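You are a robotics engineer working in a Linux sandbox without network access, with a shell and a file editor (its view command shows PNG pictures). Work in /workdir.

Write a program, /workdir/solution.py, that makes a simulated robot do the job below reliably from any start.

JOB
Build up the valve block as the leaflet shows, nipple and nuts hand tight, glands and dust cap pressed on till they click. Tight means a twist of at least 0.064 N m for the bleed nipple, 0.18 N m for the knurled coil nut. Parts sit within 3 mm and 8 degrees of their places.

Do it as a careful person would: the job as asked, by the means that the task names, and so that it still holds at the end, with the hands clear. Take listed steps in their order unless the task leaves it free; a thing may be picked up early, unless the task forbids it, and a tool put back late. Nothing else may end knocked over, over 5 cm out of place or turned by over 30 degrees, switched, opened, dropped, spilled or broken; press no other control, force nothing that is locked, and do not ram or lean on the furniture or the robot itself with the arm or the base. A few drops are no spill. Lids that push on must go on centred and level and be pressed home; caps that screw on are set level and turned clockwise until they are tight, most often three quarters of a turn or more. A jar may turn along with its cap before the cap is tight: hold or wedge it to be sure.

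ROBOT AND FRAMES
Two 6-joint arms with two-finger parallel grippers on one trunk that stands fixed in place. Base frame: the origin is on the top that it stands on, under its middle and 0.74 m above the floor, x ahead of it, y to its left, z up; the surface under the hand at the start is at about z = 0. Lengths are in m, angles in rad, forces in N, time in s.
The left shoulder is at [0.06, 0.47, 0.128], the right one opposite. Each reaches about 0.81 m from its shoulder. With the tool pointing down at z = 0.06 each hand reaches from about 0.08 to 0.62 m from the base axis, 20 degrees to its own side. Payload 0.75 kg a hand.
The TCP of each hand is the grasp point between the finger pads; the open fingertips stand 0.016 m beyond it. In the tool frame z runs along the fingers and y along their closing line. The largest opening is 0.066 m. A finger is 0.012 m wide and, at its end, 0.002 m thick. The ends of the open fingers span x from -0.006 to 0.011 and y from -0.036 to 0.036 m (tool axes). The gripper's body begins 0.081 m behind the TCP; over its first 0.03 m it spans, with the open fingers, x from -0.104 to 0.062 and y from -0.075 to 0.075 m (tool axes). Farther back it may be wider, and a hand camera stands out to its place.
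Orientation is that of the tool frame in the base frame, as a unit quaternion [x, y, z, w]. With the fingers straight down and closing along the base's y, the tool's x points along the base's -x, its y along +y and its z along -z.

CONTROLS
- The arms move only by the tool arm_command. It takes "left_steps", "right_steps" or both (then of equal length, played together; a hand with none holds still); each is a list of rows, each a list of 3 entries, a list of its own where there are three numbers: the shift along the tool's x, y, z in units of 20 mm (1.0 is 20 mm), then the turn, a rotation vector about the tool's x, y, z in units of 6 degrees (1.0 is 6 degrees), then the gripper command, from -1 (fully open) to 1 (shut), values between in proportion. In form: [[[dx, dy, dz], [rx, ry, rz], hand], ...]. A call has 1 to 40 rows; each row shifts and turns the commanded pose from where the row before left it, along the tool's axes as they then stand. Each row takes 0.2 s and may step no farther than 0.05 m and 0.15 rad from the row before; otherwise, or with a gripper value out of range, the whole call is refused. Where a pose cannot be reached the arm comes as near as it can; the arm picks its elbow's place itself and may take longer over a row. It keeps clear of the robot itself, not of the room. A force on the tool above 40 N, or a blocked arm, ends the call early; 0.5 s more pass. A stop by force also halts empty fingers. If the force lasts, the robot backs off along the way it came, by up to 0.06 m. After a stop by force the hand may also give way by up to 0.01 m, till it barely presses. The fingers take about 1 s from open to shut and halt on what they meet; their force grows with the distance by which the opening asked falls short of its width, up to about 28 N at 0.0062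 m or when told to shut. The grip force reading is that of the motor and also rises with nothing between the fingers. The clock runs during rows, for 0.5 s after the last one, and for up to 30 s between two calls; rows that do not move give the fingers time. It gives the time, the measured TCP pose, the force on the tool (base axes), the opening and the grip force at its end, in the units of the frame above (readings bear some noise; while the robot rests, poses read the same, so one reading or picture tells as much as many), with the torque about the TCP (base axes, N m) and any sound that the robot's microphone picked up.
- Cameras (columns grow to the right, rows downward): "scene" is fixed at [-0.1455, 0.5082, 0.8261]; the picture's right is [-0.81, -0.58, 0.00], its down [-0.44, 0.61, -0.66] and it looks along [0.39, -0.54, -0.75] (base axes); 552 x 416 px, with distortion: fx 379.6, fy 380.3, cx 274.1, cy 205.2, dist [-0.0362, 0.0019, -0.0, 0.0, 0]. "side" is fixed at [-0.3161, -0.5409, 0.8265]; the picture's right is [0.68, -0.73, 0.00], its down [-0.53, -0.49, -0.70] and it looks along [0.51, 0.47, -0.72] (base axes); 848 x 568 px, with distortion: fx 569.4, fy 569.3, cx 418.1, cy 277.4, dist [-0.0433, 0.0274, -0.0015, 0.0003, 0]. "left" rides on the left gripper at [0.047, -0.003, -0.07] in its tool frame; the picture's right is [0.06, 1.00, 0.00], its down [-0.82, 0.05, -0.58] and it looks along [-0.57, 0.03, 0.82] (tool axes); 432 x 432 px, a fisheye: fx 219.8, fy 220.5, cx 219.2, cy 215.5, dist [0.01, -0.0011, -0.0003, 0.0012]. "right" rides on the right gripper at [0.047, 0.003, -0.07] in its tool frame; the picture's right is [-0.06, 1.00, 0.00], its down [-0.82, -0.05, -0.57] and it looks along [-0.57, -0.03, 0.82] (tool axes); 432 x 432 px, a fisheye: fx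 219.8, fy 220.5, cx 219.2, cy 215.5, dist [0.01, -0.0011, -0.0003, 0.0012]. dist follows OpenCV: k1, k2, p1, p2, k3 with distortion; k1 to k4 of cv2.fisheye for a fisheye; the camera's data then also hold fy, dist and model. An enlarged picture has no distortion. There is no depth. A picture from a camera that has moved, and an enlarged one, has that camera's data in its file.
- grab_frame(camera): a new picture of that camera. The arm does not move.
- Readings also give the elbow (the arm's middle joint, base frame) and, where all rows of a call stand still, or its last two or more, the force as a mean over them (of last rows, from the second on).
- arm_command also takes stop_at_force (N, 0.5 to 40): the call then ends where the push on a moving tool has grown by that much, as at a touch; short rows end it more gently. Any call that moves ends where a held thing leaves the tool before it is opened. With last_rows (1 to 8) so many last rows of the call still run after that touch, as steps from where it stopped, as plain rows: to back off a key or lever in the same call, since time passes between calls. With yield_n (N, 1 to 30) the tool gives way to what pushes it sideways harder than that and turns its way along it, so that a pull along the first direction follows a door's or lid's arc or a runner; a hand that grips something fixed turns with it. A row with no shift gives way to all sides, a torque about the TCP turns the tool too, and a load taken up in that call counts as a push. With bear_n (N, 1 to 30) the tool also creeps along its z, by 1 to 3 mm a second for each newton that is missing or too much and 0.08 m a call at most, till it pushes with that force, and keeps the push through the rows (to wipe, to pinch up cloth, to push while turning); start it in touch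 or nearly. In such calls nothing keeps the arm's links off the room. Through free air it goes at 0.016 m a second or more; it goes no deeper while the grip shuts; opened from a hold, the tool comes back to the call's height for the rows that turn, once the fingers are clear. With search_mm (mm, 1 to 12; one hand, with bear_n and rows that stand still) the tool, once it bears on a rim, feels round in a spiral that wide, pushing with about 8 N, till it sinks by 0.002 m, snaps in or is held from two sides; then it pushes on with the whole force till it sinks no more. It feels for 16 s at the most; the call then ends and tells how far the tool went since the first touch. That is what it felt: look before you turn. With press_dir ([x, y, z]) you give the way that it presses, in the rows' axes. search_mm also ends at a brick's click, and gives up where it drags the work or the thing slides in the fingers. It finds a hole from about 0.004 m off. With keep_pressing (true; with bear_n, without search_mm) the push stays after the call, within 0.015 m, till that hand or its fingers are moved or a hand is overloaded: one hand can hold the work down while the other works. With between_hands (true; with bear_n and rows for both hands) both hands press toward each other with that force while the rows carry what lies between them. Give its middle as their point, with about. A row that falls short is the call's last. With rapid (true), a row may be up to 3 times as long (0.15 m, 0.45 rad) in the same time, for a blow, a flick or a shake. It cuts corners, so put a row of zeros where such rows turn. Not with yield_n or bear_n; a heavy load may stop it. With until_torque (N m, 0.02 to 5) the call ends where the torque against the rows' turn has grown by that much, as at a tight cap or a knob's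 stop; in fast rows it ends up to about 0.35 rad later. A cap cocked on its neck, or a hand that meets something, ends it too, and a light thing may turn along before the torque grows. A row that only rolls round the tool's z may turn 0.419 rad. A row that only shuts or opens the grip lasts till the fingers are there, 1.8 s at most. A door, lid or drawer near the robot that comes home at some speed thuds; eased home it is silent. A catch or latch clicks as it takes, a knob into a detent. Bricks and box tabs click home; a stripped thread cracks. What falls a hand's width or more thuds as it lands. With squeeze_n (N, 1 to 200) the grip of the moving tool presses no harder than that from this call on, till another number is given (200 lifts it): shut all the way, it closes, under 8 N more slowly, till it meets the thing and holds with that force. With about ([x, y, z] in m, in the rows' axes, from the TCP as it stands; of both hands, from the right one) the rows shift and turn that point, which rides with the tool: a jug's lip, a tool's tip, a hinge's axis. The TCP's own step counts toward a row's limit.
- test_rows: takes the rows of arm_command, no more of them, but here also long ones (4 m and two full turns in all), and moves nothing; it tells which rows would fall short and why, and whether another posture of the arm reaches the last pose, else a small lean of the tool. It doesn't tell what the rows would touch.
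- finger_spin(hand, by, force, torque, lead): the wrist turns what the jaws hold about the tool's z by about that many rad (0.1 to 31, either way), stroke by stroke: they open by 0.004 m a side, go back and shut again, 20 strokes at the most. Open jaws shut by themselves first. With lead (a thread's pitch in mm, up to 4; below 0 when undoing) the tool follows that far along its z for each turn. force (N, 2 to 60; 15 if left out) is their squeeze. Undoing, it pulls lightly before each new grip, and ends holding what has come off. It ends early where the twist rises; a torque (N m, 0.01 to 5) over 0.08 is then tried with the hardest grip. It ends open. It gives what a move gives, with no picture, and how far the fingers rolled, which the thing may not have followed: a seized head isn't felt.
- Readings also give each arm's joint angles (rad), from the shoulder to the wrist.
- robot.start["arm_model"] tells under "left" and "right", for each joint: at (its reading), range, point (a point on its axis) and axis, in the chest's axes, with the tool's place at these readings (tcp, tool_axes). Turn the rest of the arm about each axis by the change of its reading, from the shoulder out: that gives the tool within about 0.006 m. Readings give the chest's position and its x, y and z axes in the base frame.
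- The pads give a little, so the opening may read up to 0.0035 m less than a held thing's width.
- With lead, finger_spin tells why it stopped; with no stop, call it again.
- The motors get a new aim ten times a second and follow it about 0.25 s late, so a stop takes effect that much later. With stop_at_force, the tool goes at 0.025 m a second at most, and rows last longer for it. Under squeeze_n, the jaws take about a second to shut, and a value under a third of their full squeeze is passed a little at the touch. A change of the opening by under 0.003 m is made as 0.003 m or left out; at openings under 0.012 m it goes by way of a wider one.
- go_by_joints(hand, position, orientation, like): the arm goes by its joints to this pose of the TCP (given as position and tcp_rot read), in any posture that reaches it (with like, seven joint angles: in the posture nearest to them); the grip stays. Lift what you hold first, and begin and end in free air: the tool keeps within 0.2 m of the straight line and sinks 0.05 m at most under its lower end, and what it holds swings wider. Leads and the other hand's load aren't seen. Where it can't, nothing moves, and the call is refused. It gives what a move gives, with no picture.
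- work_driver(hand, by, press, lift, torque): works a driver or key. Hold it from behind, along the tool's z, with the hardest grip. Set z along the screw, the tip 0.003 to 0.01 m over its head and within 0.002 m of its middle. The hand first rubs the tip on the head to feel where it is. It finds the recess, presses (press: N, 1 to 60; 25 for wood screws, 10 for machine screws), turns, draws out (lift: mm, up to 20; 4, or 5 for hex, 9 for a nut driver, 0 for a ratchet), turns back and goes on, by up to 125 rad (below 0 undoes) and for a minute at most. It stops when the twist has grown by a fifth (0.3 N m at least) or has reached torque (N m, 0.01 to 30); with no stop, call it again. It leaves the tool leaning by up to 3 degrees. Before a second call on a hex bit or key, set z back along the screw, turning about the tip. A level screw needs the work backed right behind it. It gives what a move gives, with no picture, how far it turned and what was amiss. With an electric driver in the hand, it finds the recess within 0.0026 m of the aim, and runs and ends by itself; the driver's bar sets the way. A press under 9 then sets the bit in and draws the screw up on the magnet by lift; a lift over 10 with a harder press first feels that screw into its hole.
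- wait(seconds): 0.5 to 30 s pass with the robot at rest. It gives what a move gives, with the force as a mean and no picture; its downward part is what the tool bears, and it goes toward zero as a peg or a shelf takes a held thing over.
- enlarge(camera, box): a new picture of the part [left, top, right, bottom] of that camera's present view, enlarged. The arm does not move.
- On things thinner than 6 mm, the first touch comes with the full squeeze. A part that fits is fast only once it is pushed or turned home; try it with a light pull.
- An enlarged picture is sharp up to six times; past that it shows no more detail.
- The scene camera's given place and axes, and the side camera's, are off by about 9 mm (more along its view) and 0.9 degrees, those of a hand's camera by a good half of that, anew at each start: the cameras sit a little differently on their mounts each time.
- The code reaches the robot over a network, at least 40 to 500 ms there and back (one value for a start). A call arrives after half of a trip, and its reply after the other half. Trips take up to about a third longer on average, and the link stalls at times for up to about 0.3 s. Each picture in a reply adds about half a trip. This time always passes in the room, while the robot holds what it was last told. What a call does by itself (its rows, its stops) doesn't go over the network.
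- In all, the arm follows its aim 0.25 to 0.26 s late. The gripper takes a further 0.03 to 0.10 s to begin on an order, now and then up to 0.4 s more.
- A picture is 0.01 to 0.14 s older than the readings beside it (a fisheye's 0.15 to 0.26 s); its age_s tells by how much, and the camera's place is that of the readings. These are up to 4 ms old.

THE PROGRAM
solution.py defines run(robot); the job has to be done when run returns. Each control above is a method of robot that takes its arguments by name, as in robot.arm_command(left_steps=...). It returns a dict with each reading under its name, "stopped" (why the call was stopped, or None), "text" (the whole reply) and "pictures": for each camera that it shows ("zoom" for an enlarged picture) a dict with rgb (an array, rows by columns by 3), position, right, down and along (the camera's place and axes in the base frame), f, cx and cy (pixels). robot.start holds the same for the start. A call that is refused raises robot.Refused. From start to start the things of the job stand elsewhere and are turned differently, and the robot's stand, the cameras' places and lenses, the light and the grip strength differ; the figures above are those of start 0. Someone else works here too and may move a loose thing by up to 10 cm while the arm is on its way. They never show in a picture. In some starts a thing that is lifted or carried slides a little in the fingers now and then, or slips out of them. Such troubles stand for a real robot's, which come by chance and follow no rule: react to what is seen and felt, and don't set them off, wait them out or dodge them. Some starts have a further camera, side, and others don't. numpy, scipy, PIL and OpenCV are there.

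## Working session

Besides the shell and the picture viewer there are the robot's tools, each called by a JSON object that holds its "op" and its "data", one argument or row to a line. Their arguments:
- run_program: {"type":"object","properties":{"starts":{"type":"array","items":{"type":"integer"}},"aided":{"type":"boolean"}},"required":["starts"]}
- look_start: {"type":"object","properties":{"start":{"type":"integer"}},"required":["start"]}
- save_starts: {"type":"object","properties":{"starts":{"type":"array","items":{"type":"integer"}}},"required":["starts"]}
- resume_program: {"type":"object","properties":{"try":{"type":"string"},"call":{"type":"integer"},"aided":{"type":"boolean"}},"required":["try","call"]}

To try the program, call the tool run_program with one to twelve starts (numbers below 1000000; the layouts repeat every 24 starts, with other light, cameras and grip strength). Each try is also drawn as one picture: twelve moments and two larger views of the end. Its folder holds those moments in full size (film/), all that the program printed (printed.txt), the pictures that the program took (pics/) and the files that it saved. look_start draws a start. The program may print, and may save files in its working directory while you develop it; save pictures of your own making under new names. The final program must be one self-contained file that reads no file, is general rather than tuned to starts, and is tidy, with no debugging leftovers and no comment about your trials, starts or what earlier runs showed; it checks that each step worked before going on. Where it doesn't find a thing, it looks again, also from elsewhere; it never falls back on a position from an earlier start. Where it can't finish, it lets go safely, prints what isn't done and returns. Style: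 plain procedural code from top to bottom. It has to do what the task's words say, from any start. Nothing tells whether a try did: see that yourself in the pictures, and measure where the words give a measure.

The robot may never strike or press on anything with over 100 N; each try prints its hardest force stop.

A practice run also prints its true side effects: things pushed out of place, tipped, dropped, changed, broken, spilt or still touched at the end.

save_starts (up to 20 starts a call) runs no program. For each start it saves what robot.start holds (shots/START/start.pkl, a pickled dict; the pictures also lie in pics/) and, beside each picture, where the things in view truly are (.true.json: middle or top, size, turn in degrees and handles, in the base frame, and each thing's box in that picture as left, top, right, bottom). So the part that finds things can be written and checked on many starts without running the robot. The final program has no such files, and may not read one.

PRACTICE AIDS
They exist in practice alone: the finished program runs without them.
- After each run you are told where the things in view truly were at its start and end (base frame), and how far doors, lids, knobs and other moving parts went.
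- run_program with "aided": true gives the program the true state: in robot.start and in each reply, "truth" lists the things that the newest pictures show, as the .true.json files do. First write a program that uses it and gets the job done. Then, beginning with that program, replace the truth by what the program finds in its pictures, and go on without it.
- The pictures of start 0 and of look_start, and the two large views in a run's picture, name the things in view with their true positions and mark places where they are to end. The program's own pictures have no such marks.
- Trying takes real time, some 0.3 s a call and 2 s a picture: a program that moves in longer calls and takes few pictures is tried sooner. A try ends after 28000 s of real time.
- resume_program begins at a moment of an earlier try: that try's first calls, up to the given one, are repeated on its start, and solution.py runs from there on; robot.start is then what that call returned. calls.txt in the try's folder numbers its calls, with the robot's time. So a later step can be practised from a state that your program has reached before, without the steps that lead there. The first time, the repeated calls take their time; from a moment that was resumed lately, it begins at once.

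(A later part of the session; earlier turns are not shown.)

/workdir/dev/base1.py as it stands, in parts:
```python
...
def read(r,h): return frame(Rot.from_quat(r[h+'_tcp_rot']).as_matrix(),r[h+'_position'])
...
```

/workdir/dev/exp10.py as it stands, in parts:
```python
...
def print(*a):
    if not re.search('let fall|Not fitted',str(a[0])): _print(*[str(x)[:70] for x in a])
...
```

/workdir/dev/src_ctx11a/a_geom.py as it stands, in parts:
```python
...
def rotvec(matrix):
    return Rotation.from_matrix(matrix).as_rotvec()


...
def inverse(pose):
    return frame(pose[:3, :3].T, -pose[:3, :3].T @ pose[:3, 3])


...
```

{"op": "run_program", "data": {
  "starts": [147,149,150,154],
  "aided": true
}}

```text
start 147: the program ran to its end; ended at 2152 s after 1126 calls; force stops 0; side effects: none; picture: runs/026_start147/film.png
truly, at the start (base frame, m): piston middle [0.197, -0.099, 0.025], turned 68.0 degrees; piston middle [0.265, -0.308, 0.025], turned 54.0 degrees; valve plunger middle [0.044, -0.271, 0.035], turned 107.0 degrees; coil seal middle [0.066, 0.217, 0.033], turned 127.0 degrees; solenoid coil middle [0.196, 0.091, 0.02], turned 63.0 degrees; valve plunger middle [0.032, -0.233, 0.035], turned 107.0 degrees; coil seal middle [0.032, 0.261, 0.033], turned 127.0 degrees; solenoid coil middle [0.272, 0.077, 0.02], turned 94.0 degrees; valve plunger middle [0.02, -0.194, 0.035], turned 107.0 degrees; coil seal middle [-0.002, 0.305, 0.033], turned 127.0 degrees; solenoid coil middle [0.169, 0.251, 0.02], turned 67.0 degrees; piston gland middle [0.264, -0.209, 0.009], turned 104.0 degrees; piston gland middle [0.155, -0.248, 0.009], turned 52.0 degrees; bleed nipple middle [0.009, -0.156, 0.037], turned 107.0 degrees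; dust cap middle [0.252, -0.361, 0.008], turned 129.0 degrees; knurled coil nut middle [0.137, 0.164, 0.011], turned 79.0 degrees
truly, at the end (base frame, m): piston middle [0.15, -0.037, 0.043], turned 98.0 degrees; piston middle [0.15, -0.091, 0.043], turned 40.0 degrees; valve plunger middle [0.1, 0.023, 0.089], turned 104.0 degrees; coil seal middle [0.1, -0.093, 0.052], turned 143.0 degrees; solenoid coil middle [0.095, -0.094, 0.075], turned 89.0 degrees; valve plunger middle [0.1, -0.035, 0.089], turned 93.0 degrees; coil seal middle [0.1, 0.023, 0.052], turned 125.0 degrees; solenoid coil middle [0.095, -0.035, 0.075], turned 90.0 degrees; valve plunger middle [0.1, -0.093, 0.089], turned 90.0 degrees; coil seal middle [0.1, -0.035, 0.052], turned -160.0 degrees; solenoid coil middle [0.095, 0.022, 0.075], turned 90.0 degrees; piston gland middle [0.15, -0.091, 0.052], turned 119.0 degrees; piston gland middle [0.15, -0.037, 0.052], turned 53.0 degrees; bleed nipple middle [0.15, 0.021, 0.057], turned 60.0 degrees; dust cap middle [0.15, 0.021, 0.07], turned -149.0 degrees; knurled coil nut middle [0.1, -0.035, 0.106], turned -115.0 degrees
cap: forced
nut: forced
All parts are fitted.

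start 149: the program ran to its end; ended at 2810 s after 1376 calls; force stops 8, the hardest at 57 N; side effects: none; picture: runs/026_start149/film.png
truly, at the start (base frame, m): piston middle [0.238, -0.115, 0.025], turned 111.0 degrees; piston middle [0.314, -0.226, 0.025], turned 105.0 degrees; valve plunger middle [0.003, -0.244, 0.035], turned 82.0 degrees; coil seal middle [-0.059, 0.158, 0.033], turned 78.0 degrees; solenoid coil middle [0.2, 0.005, 0.02], turned 95.0 degrees; valve plunger middle [0.008, -0.204, 0.035], turned 82.0 degrees; coil seal middle [-0.047, 0.212, 0.033], turned 78.0 degrees; solenoid coil middle [0.098, 0.189, 0.02], turned 72.0 degrees; valve plunger middle [0.014, -0.165, 0.035], turned 82.0 degrees; coil seal middle [-0.035, 0.267, 0.033], turned 78.0 degrees; solenoid coil middle [0.191, 0.291, 0.02], turned 74.0 degrees; piston gland middle [0.136, -0.232, 0.009], turned 74.0 degrees; piston gland middle [0.205, -0.216, 0.009], turned 88.0 degrees; bleed nipple middle [0.019, -0.125, 0.037], turned 82.0 degrees; dust cap middle [0.121, -0.331, 0.008], turned 71.0 degrees; knurled coil nut middle [0.205, 0.179, 0.011], turned 95.0 degrees
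truly, at the end (base frame, m): piston middle [0.15, -0.091, 0.043], turned 112.0 degrees; piston middle [0.15, -0.037, 0.043], turned 179.0 degrees; valve plunger middle [0.1, -0.035, 0.089], turned 69.0 degrees; coil seal middle [0.117, 0.323, 0.003], turned -151.0 degrees; solenoid coil middle [0.2, 0.005, 0.02], turned 95.0 degrees; valve plunger middle [0.1, -0.093, 0.089], turned 73.0 degrees; coil seal middle [0.1, -0.093, 0.053], turned 142.0 degrees; solenoid coil middle [0.098, 0.189, 0.02], turned 72.0 degrees; valve plunger middle [0.1, 0.023, 0.089], turned 67.0 degrees; coil seal middle [0.1, -0.035, 0.053], turned -175.0 degrees; solenoid coil middle [0.191, 0.291, 0.02], turned 74.0 degrees; piston gland middle [0.15, -0.091, 0.052], turned 75.0 degrees; piston gland middle [0.15, -0.037, 0.052], turned 103.0 degrees; bleed nipple middle [0.15, 0.021, 0.057], turned 16.0 degrees; dust cap middle [0.15, 0.021, 0.07], turned 65.0 degrees; knurled coil nut middle [0.205, 0.179, 0.011], turned 95.0 degrees
piston: forced
nipple: forced
nipple: stopped in row 4 (right hand): the held thing left the tool; the commanded pose is now the measured one
Once more, since stopped in row 5 (right hand): the held thing left the tool; the commanded pose is now the measured one
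cap: forced
seal: forced
seal: the fingers missed it
seal: stopped in row 1 (left hand): the force on the tool passed its limit at 57 N (the readings are from after the stop); the commanded pose is now the measured one
seal: stopped in row 1 (left hand): the force on the tool passed its limit at 50 N (the readings are from after the stop); the commanded pose is now the measured one
seal: stopped in row 1 (left hand): the force on the tool passed its limit at 49 N (the readings are from after the stop); the commanded pose is now the measured one
seal: stopped in row 1 (left hand): the force on the tool passed its limit at 49 N (the readings are from after the stop); the commanded pose is now the measured one
seal: stopped in row 1 (left hand): the force on the tool passed its limit at 52 N (the readings are from after the stop); the commanded pose is now the measured one
seal: stopped in row 1 (left hand): the force on the tool passed its limit at 52 N (the readings are from after the stop); the commanded pose is now the measured one
seal: stopped in row 1 (left hand): the force on the tool passed its limit at 45 N (the readings are from after the stop); the commanded pose is now the measured one
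seal: stopped in row 1 (left hand): the force on the tool passed its limit at 40 N (the readings are from after the stop); the commanded pose is now the measured one
Giving up: the seal could not be fitted
Not fitted: seal, coil, coil, coil, nut, nut, nut.

start 150: the program ran to its end; ended at 3029 s after 1507 calls; force stops 0; side effects: none; picture: runs/026_start150/film.png
truly, at the start (base frame, m): piston middle [-0.002, 0.152, 0.025], turned -97.0 degrees; piston middle [0.065, 0.208, 0.025], turned -110.0 degrees; valve plunger middle [0.325, 0.195, 0.035], turned -89.0 degrees; coil seal middle [0.335, -0.148, 0.033], turned -99.0 degrees; solenoid coil middle [0.116, -0.145, 0.02], turned -126.0 degrees; valve plunger middle [0.326, 0.155, 0.035], turned -89.0 degrees; coil seal middle [0.327, -0.204, 0.033], turned -99.0 degrees; solenoid coil middle [0.204, -0.202, 0.02], turned -99.0 degrees; valve plunger middle [0.326, 0.115, 0.035], turned -89.0 degrees; coil seal middle [0.319, -0.259, 0.033], turned -99.0 degrees; solenoid coil middle [0.196, -0.28, 0.02], turned -89.0 degrees; piston gland middle [0.24, 0.137, 0.009], turned -56.0 degrees; piston gland middle [0.15, 0.163, 0.009], turned -60.0 degrees; bleed nipple middle [0.327, 0.075, 0.037], turned -89.0 degrees; dust cap middle [-0.003, 0.295, 0.008], turned -86.0 degrees; knurled coil nut middle [0.06, -0.06, 0.011], turned -75.0 degrees
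truly, at the end (base frame, m): piston middle [0.15, -0.013, 0.043], turned -52.0 degrees; piston middle [0.15, 0.042, 0.043], turned -56.0 degrees; valve plunger middle [0.325, 0.195, 0.035], turned -89.0 degrees; coil seal middle [0.335, -0.148, 0.033], turned -99.0 degrees; solenoid coil middle [0.116, -0.145, 0.02], turned -126.0 degrees; valve plunger middle [0.326, 0.155, 0.035], turned -89.0 degrees; coil seal middle [0.327, -0.204, 0.033], turned -99.0 degrees; solenoid coil middle [0.204, -0.202, 0.02], turned -99.0 degrees; valve plunger middle [0.326, 0.115, 0.035], turned -89.0 degrees; coil seal middle [0.319, -0.259, 0.033], turned -99.0 degrees; solenoid coil middle [0.196, -0.28, 0.02], turned -89.0 degrees; piston gland middle [0.15, -0.013, 0.052], turned -42.0 degrees; piston gland middle [0.15, 0.041, 0.052], turned -75.0 degrees; bleed nipple middle [0.057, 0.167, 0.007], turned -180.0 degrees; dust cap middle [-0.003, 0.295, 0.008], turned -86.0 degrees; knurled coil nut middle [0.06, -0.06, 0.011], turned -75.0 degrees
piston: forced
nipple: forced
nipple: stopped in row 6 (left hand): the held thing left the tool; the commanded pose is now the measured one
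nipple: it could not be set upright
nipple: it could not be set upright
nipple: it is not where it was
nipple: it could not be set upright
nipple: it is not where it was
nipple: it could not be set upright
nipple: it is not where it seemed to lie
nipple: it could not be set upright
Giving up: the nipple could not be fitted
Not fitted: nipple, cap, plunger, plunger, plunger, seal, seal, seal, coil, coil, coil, nut, nut, nut.

start 154: the program ran to its end; ended at 2126 s after 1219 calls; force stops 0; side effects: none; picture: runs/026_start154/film.png
truly, at the start (base frame, m): piston middle [0.105, 0.088, 0.025], turned -104.0 degrees; piston middle [0.017, 0.161, 0.025], turned -86.0 degrees; valve plunger middle [0.247, 0.283, 0.035], turned -103.0 degrees; coil seal middle [0.382, -0.219, 0.033], turned -123.0 degrees; solenoid coil middle [0.249, -0.099, 0.02], turned -94.0 degrees; valve plunger middle [0.238, 0.244, 0.035], turned -103.0 degrees; coil seal middle [0.352, -0.266, 0.033], turned -123.0 degrees; solenoid coil middle [0.192, -0.279, 0.02], turned -97.0 degrees; valve plunger middle [0.229, 0.205, 0.035], turned -103.0 degrees; coil seal middle [0.321, -0.313, 0.033], turned -123.0 degrees; solenoid coil middle [0.116, -0.231, 0.02], turned -75.0 degrees; piston gland middle [0.086, 0.189, 0.009], turned -73.0 degrees; piston gland middle [0.115, 0.273, 0.009], turned -87.0 degrees; bleed nipple middle [0.219, 0.166, 0.037], turned -103.0 degrees; dust cap middle [0.16, 0.205, 0.008], turned -97.0 degrees; knurled coil nut middle [0.048, -0.083, 0.011], turned -94.0 degrees
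truly, at the end (base frame, m): piston middle [0.15, -0.013, 0.043], turned -74.0 degrees; piston middle [0.15, 0.041, 0.043], turned 9.0 degrees; valve plunger middle [0.2, -0.073, 0.089], turned -133.0 degrees; coil seal middle [0.2, -0.073, 0.052], turned -92.0 degrees; solenoid coil middle [0.205, -0.073, 0.075], turned -90.0 degrees; valve plunger middle [0.2, -0.015, 0.089], turned -116.0 degrees; coil seal middle [0.2, -0.015, 0.052], turned -156.0 degrees; solenoid coil middle [0.204, 0.043, 0.075], turned -88.0 degrees; valve plunger middle [0.2, 0.043, 0.089], turned -70.0 degrees; coil seal middle [0.2, 0.043, 0.052], turned -122.0 degrees; solenoid coil middle [0.206, -0.015, 0.075], turned -92.0 degrees; piston gland middle [0.15, 0.041, 0.052], turned -73.0 degrees; piston gland middle [0.15, -0.013, 0.052], turned -72.0 degrees; bleed nipple middle [0.15, -0.071, 0.057], turned -120.0 degrees; dust cap middle [0.15, -0.071, 0.07], turned -72.0 degrees; knurled coil nut middle [0.2, -0.073, 0.106], turned 104.0 degrees
gland: forced
coil: forced
nut: stopped in row 6 (right hand): the held thing left the tool; the commanded pose is now the measured one
nut: stopped in row 6 (right hand): the held thing left the tool; the commanded pose is now the measured one
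nut: forced
All parts are fitted.
```

```bash
cd /workdir && cat dev/rec.py && cat dev/pic.py && cat src/f_rest.py
```

```text
import sys
from show import *
run=sys.argv[1]; want=sys.argv[2:]
D=load(run); cur=None; lastT=None
KS=list(KINDS)
for l in D['log']:
    w=l['what']
    k=l.get('kind')
    if w in('plan','look','there','rest','trouble','seen','stray','candidate','found','grip','held'):
        if w=='found':
            print(l['call'],'FOUND',[(p['kind'],(p['pose'][:3,3]*1000).round().astype(int).tolist(),'fell'*bool(p.get('fell'))) for p in l['parts'] if p['kind'] in want])
            print('    truth',[(t['kind'],(np.array(t['centre'])*1000).round().astype(int).tolist(),t.get('tilt')) for t in truths(D,l['call']-30,l['call']) if t['kind'] in want])
            continue
        if k not in want: continue
        if w=='plan': print(l['call'],'plan',k,l['hand'],'move' if 'spot' in l else 'fit','cost %.1f'%l['cost'],'lean %.2f'%np.arccos(-l['take'][2,2]),'take',(l['take'][:3,3]*1000).round())
        elif w=='look': print(l['call'],'look',k,(l['foot']*1000).round(),(l['pose'][:3,3]*1000).round(),'%.2f'%l['share'])
        elif w=='there': print(l['call'],'there',l['shift']*1000,'%.2f'%l['bare'])
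        elif w=='rest': print(l['call'],'rest',k,(middle_of(k,l['pose'])*1000).round(),'tilt %.0f'%np.degrees(tilt_of(l['pose'])),'c %.2f e %.2f'%(l['colours'],l['edges']),'T',[((np.array(t['centre'])*1000).round().astype(int).tolist(),t.get('tilt')) for t in truths(D,l['call']-8,l['call']) if t['kind']==k and np.linalg.norm(t['centre'][:2]-l['pose'][:2,3])<.06])
        elif w=='trouble': print(l['call'],'TROUBLE',k,l['why'])
        elif w=='seen': print(l['call'],'seen',k,'share %.2f colour %.2f match %.2f'%(l['share'],l['colour'],l['match']),'z %.1f yaw %.0f'%(l['local'][2,3]*1000,np.degrees(yaw_of(l['local']))))
        elif w=='stray': print(l['call'],'stray',k,(l['spot']*1000).round(),'%.2f'%l['match'])
        elif w=='candidate' : print(l['call'],'cand',k,(l['foot']*1000).round(),'%.2f %.2f'%(l['match'],l['share']))
        elif w=='grip': print(l['call'],'grip %.1f'%(l['width']*1000))
        elif w=='held': print(l['call'],'held %.2f'%l['share'],(l['change'][:3,3]*1000),np.degrees(rotvec(l['change'][:3,:3])))
    if w=='state' and l['tag'] in want+['failed']: print(l['call'],'---',l['tag'])
"""python3 pic.py RUN what a b [size] : montage of logged pictures with overlays"""
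import sys
from show import *
from mont import mont
run,what,a,b=sys.argv[1],sys.argv[2].split(','),int(sys.argv[3]),int(sys.argv[4]); D=load(run); state_at(D,b); ims=[]
for l in D['log']:
    if l['what'] in what and a<=l['call']<=b and 'picture' in l:
        p=full(D,l); im=p['rgb'][...,::-1].copy()
        if 'pose' in l and 'kind' in l:
            seen=inverse(p['pose'])@l['pose']; pts=part_model(l['kind'])(inverse(seen)[:3,3])[0]
            for u,v in project(p,apply(seen,pts)): cv2.circle(im,(int(u),int(v)),1,(0,0,255),-1)
        cv2.putText(im,'%d %s'%(l['call'],l['what']),(5,25),0,.8,(0,255,255),2); ims.append(im)
mont(ims,min(len(ims),int(sys.argv[6]) if len(sys.argv)>6 else 4),int(sys.argv[5]) if len(sys.argv)>5 else 400,'/workdir/v/a.png')


# ---------------------------------------------------------------- parts that have fallen

# The colours that a part shows if not just that of its face, and the tilts in degrees at which it may rest.
SHOWS = {'piston': ('yellow', 'dull'), 'coil': ('yellow', 'dull'), 'plunger': ('dull',), 'nipple': ('yellow',),
         'nut': ('yellow',)}
TILTS = {'piston': (0, 90, 105, 180), 'gland': (0, 30, 60, 90, 145, 180), 'seal': (0, 30)}
GROUNDS = (0.0, RACK_TOP, BLOCK_TOP)


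def middle_of(kind, pose):
    return apply(pose, [0, 0, height_of(kind) / 2])


def lying(kind, axes, spot, ground):
    """Gives the pose in which a part with these axes rests on the ground with its middle over spot."""
    pose = frame(axes, [0, 0, 0])
    return frame(axes, np.r_[spot[:2] - middle_of(kind, pose)[:2], ground - lowest_of(kind, pose)])


def snapped(kind, pose, ground):
    """Gives the pose in which a part rests on the ground if this one is nearly that, else this one."""
    changes = np.radians(TILTS.get(kind, (0, 90, 180))) - tilt_of(pose)
    change, hinge = min(changes, key=abs), np.cross([0, 0, 1], pose[:3, 2])
    if abs(change) > (0.25 if change == changes[0] else 0.12) or abs(lowest_of(kind, pose) - ground) > 0.006:
        return pose
    axes = rot(hinge * change / (np.linalg.norm(hinge) + 1e-9)) @ pose[:3, :3]
    return lying(kind, axes, middle_of(kind, pose), ground)


def known_pixels(picture):
    """Gives the pixels that the fingers, the standing parts and the fitted parts cover."""
    things = [(part['kind'], part['pose']) for part in WORLD['parts'] if not part.get('fell')]
    things += [(kind, WORLD['block'] @ upright([*place, size_of(kind, 'seat')])) for kind, place in WORLD['fitted']]
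    covered = picture['fingers'] > 0
    for kind, pose in things:
        covered |= silhouette(picture, kind, inverse(picture['pose']) @ pose)
    return cv2.dilate(covered.astype(np.uint8), np.ones((7, 7))) > 0


def likeness(picture, kind):
    """Gives for each pixel whether its colour speaks for this part (1) or shows the table or the block (-1)."""
    colours = colours_of(picture)
    own = np.any([colours[name] for name in SHOWS.get(kind, [FACES[kind][3]])], axis=0)
    top = np.zeros_like(picture['fingers'])
    pixels = np.clip(project(picture, apply(inverse(picture['pose']), block_corners())), -9000, 9000)
    cv2.fillConvexPoly(top, cv2.convexHull(pixels.astype(np.int32)), 1)
    top = colours['steel'] & (top > 0)
    cases = [known_pixels(picture), top & ~colours['yellow'], own, colours['bare']]
    return np.select(cases, [0, -1 * (kind not in ('piston', 'plunger')), 1, -1]).astype(np.float32)


def stencil(picture, kind, pose):
    """Gives weights for the pixels that a part covers, and opposite ones for those just round it."""
    covered = silhouette(picture, kind, inverse(picture['pose']) @ pose).astype(np.uint8)
    around = cv2.dilate(covered, np.ones((13, 13))) - covered
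    return sum(mask * np.float32(weight / max(cv2.countNonZero(mask), 1))
               for mask, weight in ((covered, 0.5), (around, -0.5)))


def best_spot(pictures, layers, kind, pose):
    """Slides a part over its ground to where its outline fits its colours best. Gives the match and the pose."""
    middle, match = middle_of(kind, pose), 0
    for picture, layer in zip(pictures, layers):
        anchor = np.clip(project(picture, apply(inverse(picture['pose']), [middle]))[0], 0, len(layer) - 1).astype(int)
        sums = cv2.filter2D(layer, -1, stencil(picture, kind, pose), anchor=anchor.tolist(),
                            borderType=cv2.BORDER_CONSTANT)
        match = match + top_view(picture, sums, middle[2], middle[:2] - 25 * MM, (51, 51), MM)
    v, u = np.unravel_index(match.argmax(), match.shape)
    return match.max(), shifted(pose, np.array([u - 25, v - 25, 0]) * MM)


def best_rest(pictures, kind, spot, ground):
    """Finds how a part lies near spot. Gives its pose and how well its colours and its edges match."""
    layers, model = [likeness(picture, kind) for picture in pictures], part_model(kind, keyed=kind == 'coil')
    half = upright([0, 0, height_of(kind) / 2])

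    def colours(pose):
        return np.mean([np.vdot(layer, stencil(picture, kind, pose)) for picture, layer in zip(pictures, layers)])

    def edges(pose):
        return np.mean([fit(picture, inverse(picture['pose']) @ pose, model, [0.0006] * 3 + [0.02] * 3, (5, 3, 2))[1]
                        for picture in pictures])

    def keyed(pose):
        if kind != 'coil':
            return colours(pose)
        turns = [turn_match(picture, kind, inverse(picture['pose']) @ pose) for picture in pictures]
        return colours(pose) + 0.15 * np.mean(turns)

    def refined(pose):
        def moved(values):
            return nudged(pose @ half, np.r_[values[:3] * MM, values[3:] * 0.06, 0]) @ inverse(half)
        for _ in range(1 + (kind == 'coil')):
            if kind == 'coil':
                pose = max((pose @ upright([0, 0, 0], turn) for turn in np.radians(np.arange(0, 360, 8))), key=keyed)
            pose = moved(least(lambda values: 10 * values @ values - 1e4 * colours(moved(values)), 5, 1.5))
        return snapped(kind, pose, ground)

    guesses = []
    for tilt in np.radians(TILTS.get(kind, (0, 90, 180))):
        yaws = YAWS if np.sin(tilt) > 0.1 else [0]
        rests = [lying(kind, rot_z(yaw) @ rot([0, tilt, 0]), spot, ground) for yaw in yaws]
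        matches, poses = zip(*[best_spot(pictures, layers, kind, pose) for pose in rests])
        peaks = [i for i in np.argsort(matches)[::-1] if matches[i - 1] <= matches[i] >= matches[(i + 1) % len(yaws)]]
        guesses += [poses[i] for i in peaks[:4]]
    if kind == 'coil':
        guesses += [turned(pose, middle_of(kind, pose), np.pi) for pose in guesses if abs(pose[2, 2]) < 0.1]
    results = [(pose, keyed(pose), edges(pose)) for pose in [*map(refined, guesses), *guesses[:kind != 'coil']]]
    note('rests', kind=kind, results=results)
    return max(results, key=lambda result: result[1] + 0.6 * result[2] + 0.04 * (tilt_of(result[0]) < 0.2))


def stray_colours(pictures, kind):
    """Gives for each ground and each cell how much of this kind's colours shows there that no known part explains."""
    radius = np.sqrt(size_of(kind, 'width') * max(height_of(kind), 0.015) / np.pi)
    off = np.hypot(*np.meshgrid(*[np.arange(-15, 16) * 2 * CELL] * 2)) - radius
    disc, ring = off < 0, (off > 0.01) & (off < 0.022)
    blob = np.float32(disc / disc.sum() - 0.8 * ring / ring.sum())
    layers = [np.maximum(likeness(picture, kind), 0) for picture in pictures]
    layers = [np.where(known_pixels(picture), cv2.morphologyEx(layer, cv2.MORPH_CLOSE, np.ones((27, 27))), layer)
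              for picture, layer in zip(pictures, layers)]
    maps = []
    for ground in GROUNDS:
        views = [top_view(picture, layer, ground + radius / 2, TABLE[0], np.array(TABLE[1]) // 2, 2 * CELL)
                 for picture, layer in zip(pictures, layers)]
        second, best = np.sort([cv2.filter2D(view, -1, blob).clip(0) for view in views], axis=0)[-2:]
        maps.append(0.4 * best + 0.6 * second)
    return np.array(maps)


def find_fallen(pictures, kind):
    """Adds a part of this kind to the loose parts where its colours have newly turned up."""
    new = stray_colours(pictures, kind) - [cv2.dilate(layer, np.ones((3, 3))) for layer in WORLD['usual'][kind]]
    peaks = np.argwhere((new == [cv2.dilate(layer, np.ones((9, 9))) for layer in new]) & (new > 0.12))
    spots = np.c_[TABLE[0] + peaks[:, :0:-1] * 2 * CELL, np.array(GROUNDS)[peaks[:, 0]]]
    doubts = 0.05 * (peaks[:, 0] == 1) + 0.3 * (spots[:, 0] < -0.06) + np.linalg.norm(spots - WORLD['lost'], axis=1) / 2
    for i in np.argsort(doubts - new[tuple(peaks.T)]):
        level, spot = peaks[i, 0], spots[i]
        x, y, _ = np.abs(apply(inverse(WORLD['block']), spot))
        on_block = x < BLOCK_HALF[0] and y < BLOCK_HALF[1]
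        on_rack = any(np.linalg.norm(spot[:2] - rack[:2]) < 0.035 for rack in WORLD['racks'])
        taken = [part['pose'][:2, 3] for part in WORLD['parts'] if part['kind'] == kind and part.get('fell')]
        fresh = all(np.linalg.norm(spot[:2] - other) > 0.025 for other in taken + WORLD['decoys'])
        if fresh and (not on_block, on_rack, on_block)[level]:
            note('stray', kind=kind, spot=spot, match=new[tuple(peaks[i])])
            WORLD['parts'].append(dict(kind=kind, pose=upright(spot), ground=spot[2], fell=True))
            return


def examine(robot, hand, part):
    """Looks from three sides at a part that may have fallen, and notes how it lies."""
    kind, middle = part['kind'], middle_of(part['kind'], part['pose'])
    make_way(robot, hand)
    pictures = []
    for roll in np.copysign(2, roll_of(hand, true_tool(hand))) * np.array([1, 0, -1]):
        pose = viewpoint(hand, middle, 0.213 + part['ground'], 0.075, bearing(hand, middle) + roll)
        travel(robot, hand, pose, opening=FULLY_OPEN)
        pictures.append(photograph_around(robot, hand, middle[None], 0.055))
        note('close', kind=kind, picture=pictures[-1], hand=hand, middle=middle, ground=part['ground'])
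    fix_aim(robot, hand)
    part['pose'], colours, edges = best_rest(pictures, kind, middle, part['ground'])
    note('rest', kind=kind, pose=part['pose'], colours=colours, edges=edges)
    if edges < 0.3 or colours < 0.15:
        WORLD['decoys'].append(middle[:2])
        raise Trouble('it is not where it seemed to lie')


def survey_pictures(robot, hand, aside):
    """Photographs the table on this hand's side from six places, all moved by aside."""
    make_way(robot, hand)
    side, middle = ARM[hand]['side'], WORLD['block'][0, 3]
    pictures = []
    for y, x in ((0.12, 0.14), (0.12, 0), (0.13, -0.13), (0.27, -0.13), (0.3, -0.03), (0.29, 0.14)):
        spot = [middle + x + aside[0], (y + aside[1]) * side]
        travel(robot, hand, viewpoint(hand, spot, 0.31, 0.03, 0.0), opening=FULLY_OPEN)
        pictures.append(photograph(robot, hand, [100, 0, 340, 240]))
        note('survey', picture=pictures[-1], hand=hand)
    return pictures


def find_all(pictures):
    """Notes anew where the loose parts are. One that has changed its place may also have fallen over."""
    earlier, WORLD['parts'] = [part['pose'][:3, 3] for part in WORLD['parts'] if not part.get('fell')], []
    for kind in FACES:
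        find_standing(pictures, kind, earlier if 'usual' in WORLD else None)
    if 'usual' not in WORLD:
        WORLD['usual'] = {kind: stray_colours(pictures, kind) for kind in KINDS}
        return
    for kind in KINDS:
        for _ in range(missing_of(kind)):
            find_fallen(pictures, kind)


def survey(robot, attempt):
    """Looks over the whole table with both hands, from other places at later attempts."""
    aside = 0.05 * min(attempt, 1) * np.array([np.cos(2.4 * attempt), np.sin(2.4 * attempt)])
    hands = sorted(HANDS, key=lambda hand: hand != WORLD['busy'])
    pictures = [picture for hand in hands for picture in survey_pictures(robot, hand, aside)]
    if WORLD['leaflet'] is BEHIND_BLOCK:
        find_leaflet(pictures)
    find_all(pictures)
    note('found', parts=[dict(p) for p in WORLD['parts']])
```

```bash
cd /workdir && python3 - <<'EOF'
import re
s=open('dev/rec.py').read()
s=s.replace("elif w=='held': print(l['call'],'held %.2f'%l['share'],(l['change'][:3,3]*1000),np.degrees(rotvec(l['change'][:3,:3])))","elif w=='held': ch=inverse(l['before'])@l['now']; print(l['call'],'held %.2f'%l['share'],(ch[:3,3]*1000),np.degrees(rotvec(ch[:3,:3])))")
open('dev/rec.py','w').write(s)
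EOF
python3 dev/rec.py 026_start150 nipple | cut -c1-200 | head -120
```

```text
69 cand nipple [329.  78.  21.] 0.53 0.53
69 FOUND [('nipple', [321, 79, 21], '')]
    truth [('nipple', [327, 75, 37], 0)]
169 cand nipple [329.  77.  21.] 0.53 0.69
169 FOUND [('nipple', [329, 74, 21], '')]
    truth [('nipple', [327, 75, 37], 0)]
281 plan nipple left fit cost 0.7 lean 0.00 take [328.  71.  48.]
284 look nipple [329.  74.  21.] [328.  78.  21.] 0.77
286 plan nipple left fit cost 0.9 lean 0.00 take [327.  75.  48.]
290 there [-0.1  0.7] 0.00
292 grip 13.0
295 held 0.61 [ 0.2  0.  -3.8] [-1.1 -0.2 -0.1]
295 TROUBLE nipple forced
300 held 0.53 [-0. -0. -0.] [-0.1  0.   0.2]
311 seen nipple share 0.17 colour 0.00 match 0.06 z 43.9 yaw -27
314 seen nipple share 0.15 colour 0.00 match 0.08 z 35.8 yaw -19
339 cand nipple [323.  80.  21.] 0.65 0.42
339 cand nipple [299. 219.  21.] 0.51 0.45
339 stray nipple [161. 192.   0.] 0.70
339 FOUND [('nipple', [161, 192, 0], 'fell')]
    truth [('nipple', [159, 190, 7], 90)]
347 rest nipple [160. 191.   7.] tilt 90 c 0.68 e 0.51 T [([159, 190, 7], 90)]
349 plan nipple left move cost 13.5 lean 0.00 take [162. 187.  19.]
351 plan nipple left move cost 13.5 lean 0.00 take [162. 187.  19.]
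354 there [-0.7  0.7] 0.02
357 grip 14.9
360 held 0.57 [-0.7 -0.3 -1. ] [-0.3 -0.1 -0.1]
372 rest nipple [216. 207.   7.] tilt 90 c 0.72 e 0.63 T [([215, 206, 7], 90)]
374 plan nipple left move cost 13.5 lean 0.00 take [218. 204.  19.]
376 plan nipple left move cost 13.5 lean 0.00 take [218. 204.  19.]
378 there [-0.7  0.4] 0.02
380 grip 14.9
383 held 0.60 [-0.3 -0.  -0.8] [ 0.4 -0.   0.1]
395 rest nipple [ 55. 167.   7.] tilt 90 c 0.62 e 0.53 T [([56, 167, 7], 90)]
397 plan nipple left move cost 13.5 lean 0.00 take [ 56. 163.  19.]
399 plan nipple left move cost 13.5 lean 0.00 take [ 56. 163.  19.]
403 there [-0.7  1.5] 0.03
407 grip 14.9
410 held 0.56 [-1.3 -0.2 -1.1] [-0.1 -0.5  0.1]
423 rest nipple [215. 207.   7.] tilt 90 c 0.72 e 0.55 T [([214, 206, 7], 90)]
425 plan nipple left move cost 13.5 lean 0.00 take [217. 204.  19.]
427 plan nipple left move cost 13.5 lean 0.00 take [217. 204.  19.]
430 there [-0.6  0.7] 0.02
432 grip 14.9
435 held 0.63 [-0.2 -0.1 -1. ] [ 0.1 -0.4  0.1]
447 rest nipple [ 57. 168.   7.] tilt 90 c 0.62 e 0.60 T [([57, 168, 7], 90)]
449 plan nipple left move cost 13.5 lean 0.00 take [ 57. 164.  19.]
451 plan nipple left move cost 13.5 lean 0.00 take [ 57. 164.  19.]
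453 there [-0.4  0.9] 0.02
455 grip 14.9
456 TROUBLE nipple stopped in row 6 (left hand): the held thing left the tool; the commanded pose is now the measured one
464 seen nipple share 0.19 colour 0.00 match 0.09 z 44.5 yaw -0
467 seen nipple share 0.10 colour 0.00 match 0.08 z 38.7 yaw 15
492 cand nipple [322.  80.  21.] 0.71 0.44
492 cand nipple [304. 213.  21.] 0.33 0.39
492 stray nipple [ 74. 150.   0.] 0.62
492 FOUND [('nipple', [74, 150, 0], 'fell')]
    truth [('nipple', [75, 154, 7], 90)]
500 rest nipple [ 75. 154.   7.] tilt 90 c 0.62 e 0.52 T [([75, 154, 7], 90)]
502 plan nipple left move cost 13.5 lean 0.00 take [ 75. 150.  19.]
504 plan nipple left move cost 13.5 lean 0.00 take [ 75. 150.  19.]
506 there [-0.6  0.7] 0.02
508 grip 14.9
511 held 0.57 [-0.8 -0.2 -0.1] [-0.1 -0.7 -0. ]
523 rest nipple [217. 206.   7.] tilt 90 c 0.72 e 0.54 T [([216, 205, 7], 90)]
525 plan nipple left move cost 13.5 lean 0.00 take [219. 203.  19.]
527 plan nipple left move cost 13.5 lean 0.00 take [219. 203.  19.]
529 there [-0.6  0.4] 0.02
531 grip 14.9
534 held 0.62 [ 0.1 -0.  -0.4] [ 0.3 -2.  -0.1]
546 rest nipple [ 57. 167.   7.] tilt 90 c 0.60 e 0.49 T [([57, 167, 7], 90)]
548 plan nipple left move cost 13.5 lean 0.00 take [ 56. 163.  19.]
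550 plan nipple left move cost 13.5 lean 0.00 take [ 56. 163.  19.]
552 there [-0.3  1. ] 0.02
554 grip 14.9
557 held 0.56 [-1.  -0.1 -0.9] [ 0.  -0.6  0. ]
569 rest nipple [217. 207.   7.] tilt 90 c 0.72 e 0.54 T [([216, 206, 7], 90)]
571 plan nipple left move cost 13.5 lean 0.00 take [219. 204.  19.]
573 plan nipple left move cost 13.5 lean 0.00 take [219. 204.  19.]
576 there [-0.6  0.7] 0.02
578 grip 14.9
581 held 0.62 [ 0. -0. -1.] [ 0.4 -0.7  0. ]
593 rest nipple [ 56. 167.   7.] tilt 90 c 0.63 e 0.61 T [([57, 167, 7], 90)]
595 plan nipple left move cost 13.5 lean 0.00 take [ 56. 163.  19.]
597 plan nipple left move cost 13.5 lean 0.00 take [ 56. 163.  19.]
599 there [-0.9  0.6] 0.02
601 grip 14.9
604 held 0.58 [-1.  -0.1 -0.6] [ 0.2 -0.6 -0. ]
616 rest nipple [217. 207.   7.] tilt 90 c 0.72 e 0.55 T [([216, 205, 7], 90)]
618 plan nipple left move cost 13.5 lean 0.00 take [219. 203.  19.]
620 plan nipple left move cost 13.5 lean 0.00 take [219. 203.  19.]
622 there [-0.6  0.3] 0.02
624 grip 14.9
627 held 0.39 [ 1.2 -0.3 -0.7] [-0.3 -0.5 -0. ]
632 TROUBLE nipple it could not be set upright
638 seen nipple share 0.17 colour 0.00 match 0.09 z 44.3 yaw 1
641 seen nipple share 0.22 colour 0.00 match 0.10 z 36.1 yaw 12
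666 cand nipple [323.  77.  21.] 0.63 0.48
666 stray nipple [ 62. 165.   0.] 0.55
666 FOUND [('nipple', [62, 165, 0], 'fell')]
    truth [('nipple', [60, 167, 7], 90)]
674 rest nipple [ 60. 167.   7.] tilt 90 c 0.62 e 0.50 T [([60, 167, 7], 90)]
676 plan nipple left move cost 13.5 lean 0.00 take [ 60. 163.  19.]
678 plan nipple left move cost 13.5 lean 0.00 take [ 60. 163.  19.]
680 there [-0.6  0.4] 0.01
682 grip 14.9
685 held 0.56 [-0.9 -0.1 -0.6] [ 0.3 -0.5  0.1]
697 rest nipple [217. 207.   7.] tilt 90 c 0.72 e 0.56 T [([216, 205, 7], 90)]
699 plan nipple left move cost 13.5 lean 0.00 take [219. 203.  19.]
701 plan nipple left move cost 13.5 lean 0.00 take [219. 203.  19.]
703 there [-0.6  0.1] 0.02
705 grip 14.9
708 held 0.62 [-0.  -0.  -0.9] [ 0.4 -0.9  0.1]
720 rest nipple [ 56. 166.   7.] tilt 90 c 0.62 e 0.60 T [([56, 167, 7], 90)]
722 plan nipple left move cost 13.5 lean 0.00 take [ 56. 162.  19.]
724 plan nipple left move cost 13.5 lean 0.00 take [ 56. 162.  19.]
726 there [-0.4  0.3] 0.01
729 grip 14.9
732 held 0.38 [ 0.2  0.  -0.1] [ 0.4 -0.7  0. ]
745 rest nipple [222. 208.   7.] tilt 90 c 0.72 e 0.55 T [([221, 207, 7], 90)]
```

```bash
cd /workdir && python3 dev/rec.py 026_start149 seal | cut -c1-200 | tail -n +28 | head -50; cat dev/show.py
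```

```text
766 --- seal
768 plan seal left fit cost 0.8 lean 0.00 take [-34. 261.  46.]
771 look seal [-35. 264.  30.] [-35. 264.  32.] 0.74
773 plan seal left fit cost 0.8 lean 0.00 take [-35. 261.  46.]
776 there [-0.9  0.9] 0.00
779 grip 26.5
782 held 0.53 [ 0.2 -0.8  2.5] [-0.1 -5.5 -0.1]
800 seen seal share 0.56 colour 0.73 match 0.97 z 50.0 yaw 0
800 --- seal
802 plan seal left fit cost 0.7 lean 0.00 take [-59. 157.  46.]
806 look seal [-57. 154.  30.] [-57. 155.  32.] 0.89
808 plan seal left fit cost 0.7 lean 0.00 take [-60. 156.  46.]
810 there [0.1 1.2] 0.00
812 grip 26.2
815 held 0.54 [-0.4  0.2  1.9] [ 1.4 -2.6  0. ]
815 TROUBLE seal forced
820 held 0.57 [-0.2  0.1 -0.2] [ 0.4  0.1 -0. ]
831 seen seal share 0.07 colour 0.00 match 0.21 z 48.5 yaw 0
834 seen seal share 0.19 colour 0.00 match 0.24 z 48.0 yaw -0
859 stray seal [ 86. 285.   0.] 0.68
859 FOUND [('seal', [86, 285, 0], 'fell')]
    truth [('seal', [85, 288, 3], 0), ('seal', [100, -93, 53], 0), ('seal', [100, -35, 53], 0)]
867 rest seal [ 86. 287.   2.] tilt 0 c 0.62 e 0.84 T [([85, 288, 3], 0)]
869 plan seal left fit cost 0.6 lean 0.00 take [ 88. 285.  16.]
872 look seal [ 86. 287.   0.] [ 86. 287.   1.] 0.85
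874 plan seal left fit cost 0.6 lean 0.00 take [ 88. 284.  16.]
876 there [-0.7  0.5] 0.03
880 TROUBLE seal the fingers missed it
886 seen seal share 0.19 colour 0.00 match 0.24 z 47.8 yaw 0
889 seen seal share 0.08 colour 0.00 match 0.22 z 51.9 yaw 0
914 stray seal [ 86. 288.   0.] 0.67
914 FOUND [('seal', [86, 288, 0], 'fell')]
    truth [('seal', [86, 289, 3], 0), ('seal', [100, -93, 53], 0), ('seal', [100, -35, 53], 0)]
922 rest seal [ 86. 288.   2.] tilt 0 c 0.63 e 0.84 T [([86, 289, 3], 0)]
924 plan seal left fit cost 0.6 lean 0.00 take [ 87. 285.  16.]
927 look seal [ 86. 288.   0.] [ 86. 288.   1.] 0.77
929 plan seal left fit cost 0.6 lean 0.00 take [ 88. 286.  16.]
932 there [-0.5  0.4] 0.01
936 TROUBLE seal stopped in row 1 (left hand): the force on the tool passed its limit at 57 N (the readings are from after the stop); the commanded pose is now the measured one
944 seen seal share 0.21 colour 0.00 match 0.24 z 48.4 yaw 0
947 seen seal share 0.11 colour 0.00 match 0.22 z 52.6 yaw 0
972 stray seal [ 92. 291.   0.] 0.67
972 FOUND [('seal', [92, 291, 0], 'fell')]
    truth [('seal', [91, 295, 3], 0), ('seal', [100, -93, 53], 0), ('seal', [100, -35, 53], 0)]
980 rest seal [ 92. 295.   2.] tilt 0 c 0.61 e 0.84 T [([91, 295, 3], 0)]
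982 plan seal left fit cost 0.6 lean 0.00 take [ 94. 293.  16.]
985 look seal [ 92. 295.   0.] [ 92. 295.   1.] 0.87
987 plan seal left fit cost 0.6 lean 0.00 take [ 94. 293.  16.]
989 there [-0.9  0.6] 0.04
993 TROUBLE seal stopped in row 1 (left hand): the force on the tool passed its limit at 50 N (the readings are from after the stop); the commanded pose is now the measured one
import pickle,sys,re,glob
for f in sorted(glob.glob('/workdir/src/*.py')): exec(open(f).read())
np.set_printoptions(precision=1,suppress=True,linewidth=220)
def load(run):
    D=pickle.load(open(f'/workdir/runs/{run}/log.pkl','rb')); learn_arms(D['start']); D['raw']=run<'019'; return D
NAMES={'piston':'piston','piston gland':'gland','bleed nipple':'nipple','dust cap':'cap','valve plunger':'plunger','coil seal':'seal','solenoid coil':'coil','knurled coil nut':'nut'}
def note(*a,**k): pass
def state_at(D,call):
    l=[l for l in D['log'] if l['what']=='state' and l['call']>=call]; l=l[0] if l else [l for l in D['log'] if l['what']=='state'][-1]
    A,W=pickle.loads(l['state']); WORLD.clear(); WORLD.update(W)
    for h in A: ARM[h].update(A[h])
def full(D,l):
    """a logged picture with its layers"""
    p=dict(l['picture']); c=[c for c in D['log'] if c['what']=='call' and c['call']<=l['call']]
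    hand=[x for x in c if x['name']=='enlarge'][-1]['args']['camera']; gap=[x for x in c if hand+'_opening' in x['out']][-1]['out'][hand+'_opening']
    if D['raw']: p['rgb']=np.where(p['rgb'].min(axis=2,keepdims=True)>245,255,np.clip(p['rgb']*ARM[hand]['gains'],0,255)).astype(np.uint8)
    p['soft']=cv2.GaussianBlur(np.sqrt(p['rgb'].astype(np.float32))*16,(0,0),0.9); p['fingers']=np.zeros(p['rgb'].shape[:2],np.uint8)
    for side in (1,-1):
        px=np.clip(project(p,apply(inverse(true_mount(hand)),finger_outline(gap)*[1,side,1])),-9000,9000); cv2.fillConvexPoly(p['fingers'],cv2.convexHull(px.astype(np.int32)),1)
    return p
def truths(D,a,b):
    T=[]
    for l in D['log'][::-1]:
        if l['what']=='call' and a<=l['call']<=b:
            for t in l['out'].get('truth') or []:
                if t['name'] in NAMES and all(np.linalg.norm(np.array(t['centre'])-u['centre'])>.004 for u in T): T.append(dict(t,kind=NAMES[t['name']]))
    return T
def extra(t):
    keep=[l for l in t.split('\n') if l and not re.match(r'(clock|left_|right_|chest|left joints allow|right joints allow)',l)]
    return ' | '.join(keep)
def show(run,verbose=False,a=0,b=9999):
    D=load(run); last=None
    for l in D['log']:
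        w=l['what']
        if w=='call' and l['name'] not in('enlarge','test_rows'):
            o=l['out']; h=l['args'].get('hand') or [k for k in l['args'] if k.endswith('steps')][0][:-6] if l['name']!='wait' else 'left'; last=(o,h)
        if not a<=l['call']<=b: continue
        if w=='call':
            if l['name'] in('enlarge','test_rows'): continue
            x=extra(o['text'])
            if verbose: print(l['call'],'%.0f'%o['clock'],l['name'][:3],list(l['args'].values()) if l['name']=='arm_command' else '',np.array(o[h+'_position'])*1000,np.array(o[h+'_force']),'%.2f'%o[h+'_wrist_torque'][2],'%.1f %.0f'%(o[h+'_opening']*1000,o[h+'_finger_force']),x)
            elif x: print(l['call'],l['name'],x)
        elif w in('survey','state','shiver','found','after') or w=='twist' and not verbose: 
            if w=='state': print(l['call'],'---',l['tag'])
        else:
            s=[]
            for k,v in l.items():
                if k in('what','call','fitted','picture','sunk','before','now','foot','mount','hand') or k=='pose' and w!='look' and w!='check': continue
                if isinstance(v,np.ndarray) and v.shape==(4,4): v=np.r_[v[:3,3]*1000,np.degrees(rotvec(v[:3,:3]))] if k!='held' else v[:3,3]*1000
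                elif isinstance(v,np.ndarray): v=v*1000
                elif isinstance(v,float): v='%.1f'%(v*1000) if k in('width','to','z','low') else '%.2f'%v
                s.append('%s=%s'%(k,v))
            if w in('lower','bear','enter') and last: s.append('F=%s'%np.array(last[0][last[1]+'_force']))
            print(l['call'],w,*s)
if __name__=='__main__':
    a=sys.argv[1:]; show(a[0],len(a)>1 and a[1]=='v',*map(int,a[2:]))
```

```bash
cd /workdir && python3 dev/show.py 026_start149 v 874 882 | cut -c1-260; echo; python3 dev/show.py 026_start149 v 929 938 | cut -c1-260; echo;  python3 dev/show.py 026_start149 v 987 995 | cut -c1-260
```

```text
874 plan kind=seal take=[ 87.8 284.4  16.   68.9 166.3   0. ] held=[ 3.  0. 16.] cost=0.59 put=[106.6  20.3  66.5  68.9 166.3   0. ]
875 1800 arm [9] [ 88.2 282.9  28.7] [-0.3 -0.5  4.4] -0.04 40.0 0 
876 there kind=seal shift=[-0.7  0.5] bare=0.03
877 1802 arm [4] [ 87.5 281.8  16.6] [-1.5  1.8 13.3] -0.07 39.8 0 
877 down miss=[-0.4  0.1  0.5]
878 1804 arm [6] [ 87.5 281.9  16.5] [-0.3 -3.   8.1] -0.07 40.0 0 
879 1806 arm [1, 200] [ 87.6 283.1  16.6] [ 0.8 -1.2 13.1] -0.03 14.5 33 
880 1807 arm [1] [ 84.8 281.2  16.6] [-1.7 -4.4  8.4] -0.01 39.8 0 
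880 trouble kind=seal why=the fingers missed it
880 --- trouble
881 1808 arm [2] [ 84.8 281.2  16.7] [-1.6 -0.9 -2.1] -0.02 40.5 0 
882 1810 arm [1] [ 84.8 281.7  16.8] [ 0.4  0.8 -2.5] 0.06 52.5 0 

929 plan kind=seal take=[ 88.5 285.9  16.   68.9 166.3   0. ] held=[ 3.  0. 16.] cost=0.59 put=[106.6  20.3  66.5  68.9 166.3   0. ]
930 1916 arm [13] [ 87.4 283.8  28.3] [ 0.7 -0.5  3.6] -0.03 40.0 0 
931 1919 arm [13] [ 88.6 283.6  29.4] [ 0.4 -1.6 -0.1] 0.00 40.0 0 
932 there kind=seal shift=[-0.5  0.4] bare=0.01
933 1922 arm [4] [ 88.  283.2  16.5] [-1.3  0.9 16.5] -0.05 39.8 0 
933 down miss=[-0.6  0.1  0.5]
934 1924 arm [6] [ 88.  283.3  16.4] [-0.8  3.8 17.7] -0.04 40.0 0 
935 1926 arm [1, 200] [ 86.4 282.1  16.4] [-2.2  1.4 15. ] 0.08 14.5 33 
936 1927 arm [1] [ 92.9 289.1  17.2] [-0.3  1.6  1.3] -0.02 30.0 0 stops so far: 1, the hardest at 57 N | stopped in row 1 (left hand): the force on the tool passed its limit at 57 N (the readings are from after the stop); the commanded pose is now the measure
936 trouble kind=seal why=stopped in row 1 (left hand): the force on the tool passed its limit at 57 N (the readings are from after the stop); the commanded pose is now the measured one
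936 --- trouble
937 1928 arm [2] [ 92.9 289.   17.2] [ 0.   1.4 -0.6] 0.03 40.0 0 stops so far: 1, the hardest at 57 N
938 1930 arm [1] [ 93.6 289.4  17.1] [1.2 6.7 9.7] -0.05 51.0 0 stops so far: 1, the hardest at 57 N

987 plan kind=seal take=[ 94.  292.6  16.   68.9 166.3   0. ] held=[ 3.  0. 16.] cost=0.59 put=[106.6  20.3  66.5  68.9 166.3   0. ]
988 2032 arm [9] [ 95.3 290.8  28.8] [ 0.4 -0.4  3.7] 0.06 40.0 0 stops so far: 1, the hardest at 57 N
989 there kind=seal shift=[-0.9  0.6] bare=0.04
990 2034 arm [4] [ 93.9 291.1  16.5] [ 0.5  4.9 21. ] 0.02 39.3 0 stops so far: 1, the hardest at 57 N
990 down miss=[-0.6  1.2  0.5]
991 2037 arm [6] [ 94.1 291.3  16.4] [ 0.7  1.6 16.9] -0.10 39.8 0 stops so far: 1, the hardest at 57 N
992 2038 arm [1, 200] [ 91.4 290.   16.4] [-1.5 -1.2 14.2] 0.10 14.5 32 stops so far: 1, the hardest at 57 N
993 2040 arm [1] [ 99.  297.2  17. ] [0.5 1.2 0.4] 0.04 31.5 0 stops so far: 2, the hardest at 57 N | stopped in row 1 (left hand): the force on the tool passed its limit at 50 N (the readings are from after the stop); the commanded pose is now the measured on
993 trouble kind=seal why=stopped in row 1 (left hand): the force on the tool passed its limit at 50 N (the readings are from after the stop); the commanded pose is now the measured one
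993 --- trouble
994 2041 arm [2] [ 98.8 296.8  16.9] [-0.1  3.3  3.9] 0.02 40.3 0 stops so far: 2, the hardest at 57 N
995 2043 arm [1] [102.6 299.7  17.4] [ 4.4  9.5 17. ] -0.11 50.5 0 stops so far: 2, the hardest at 57 N
```

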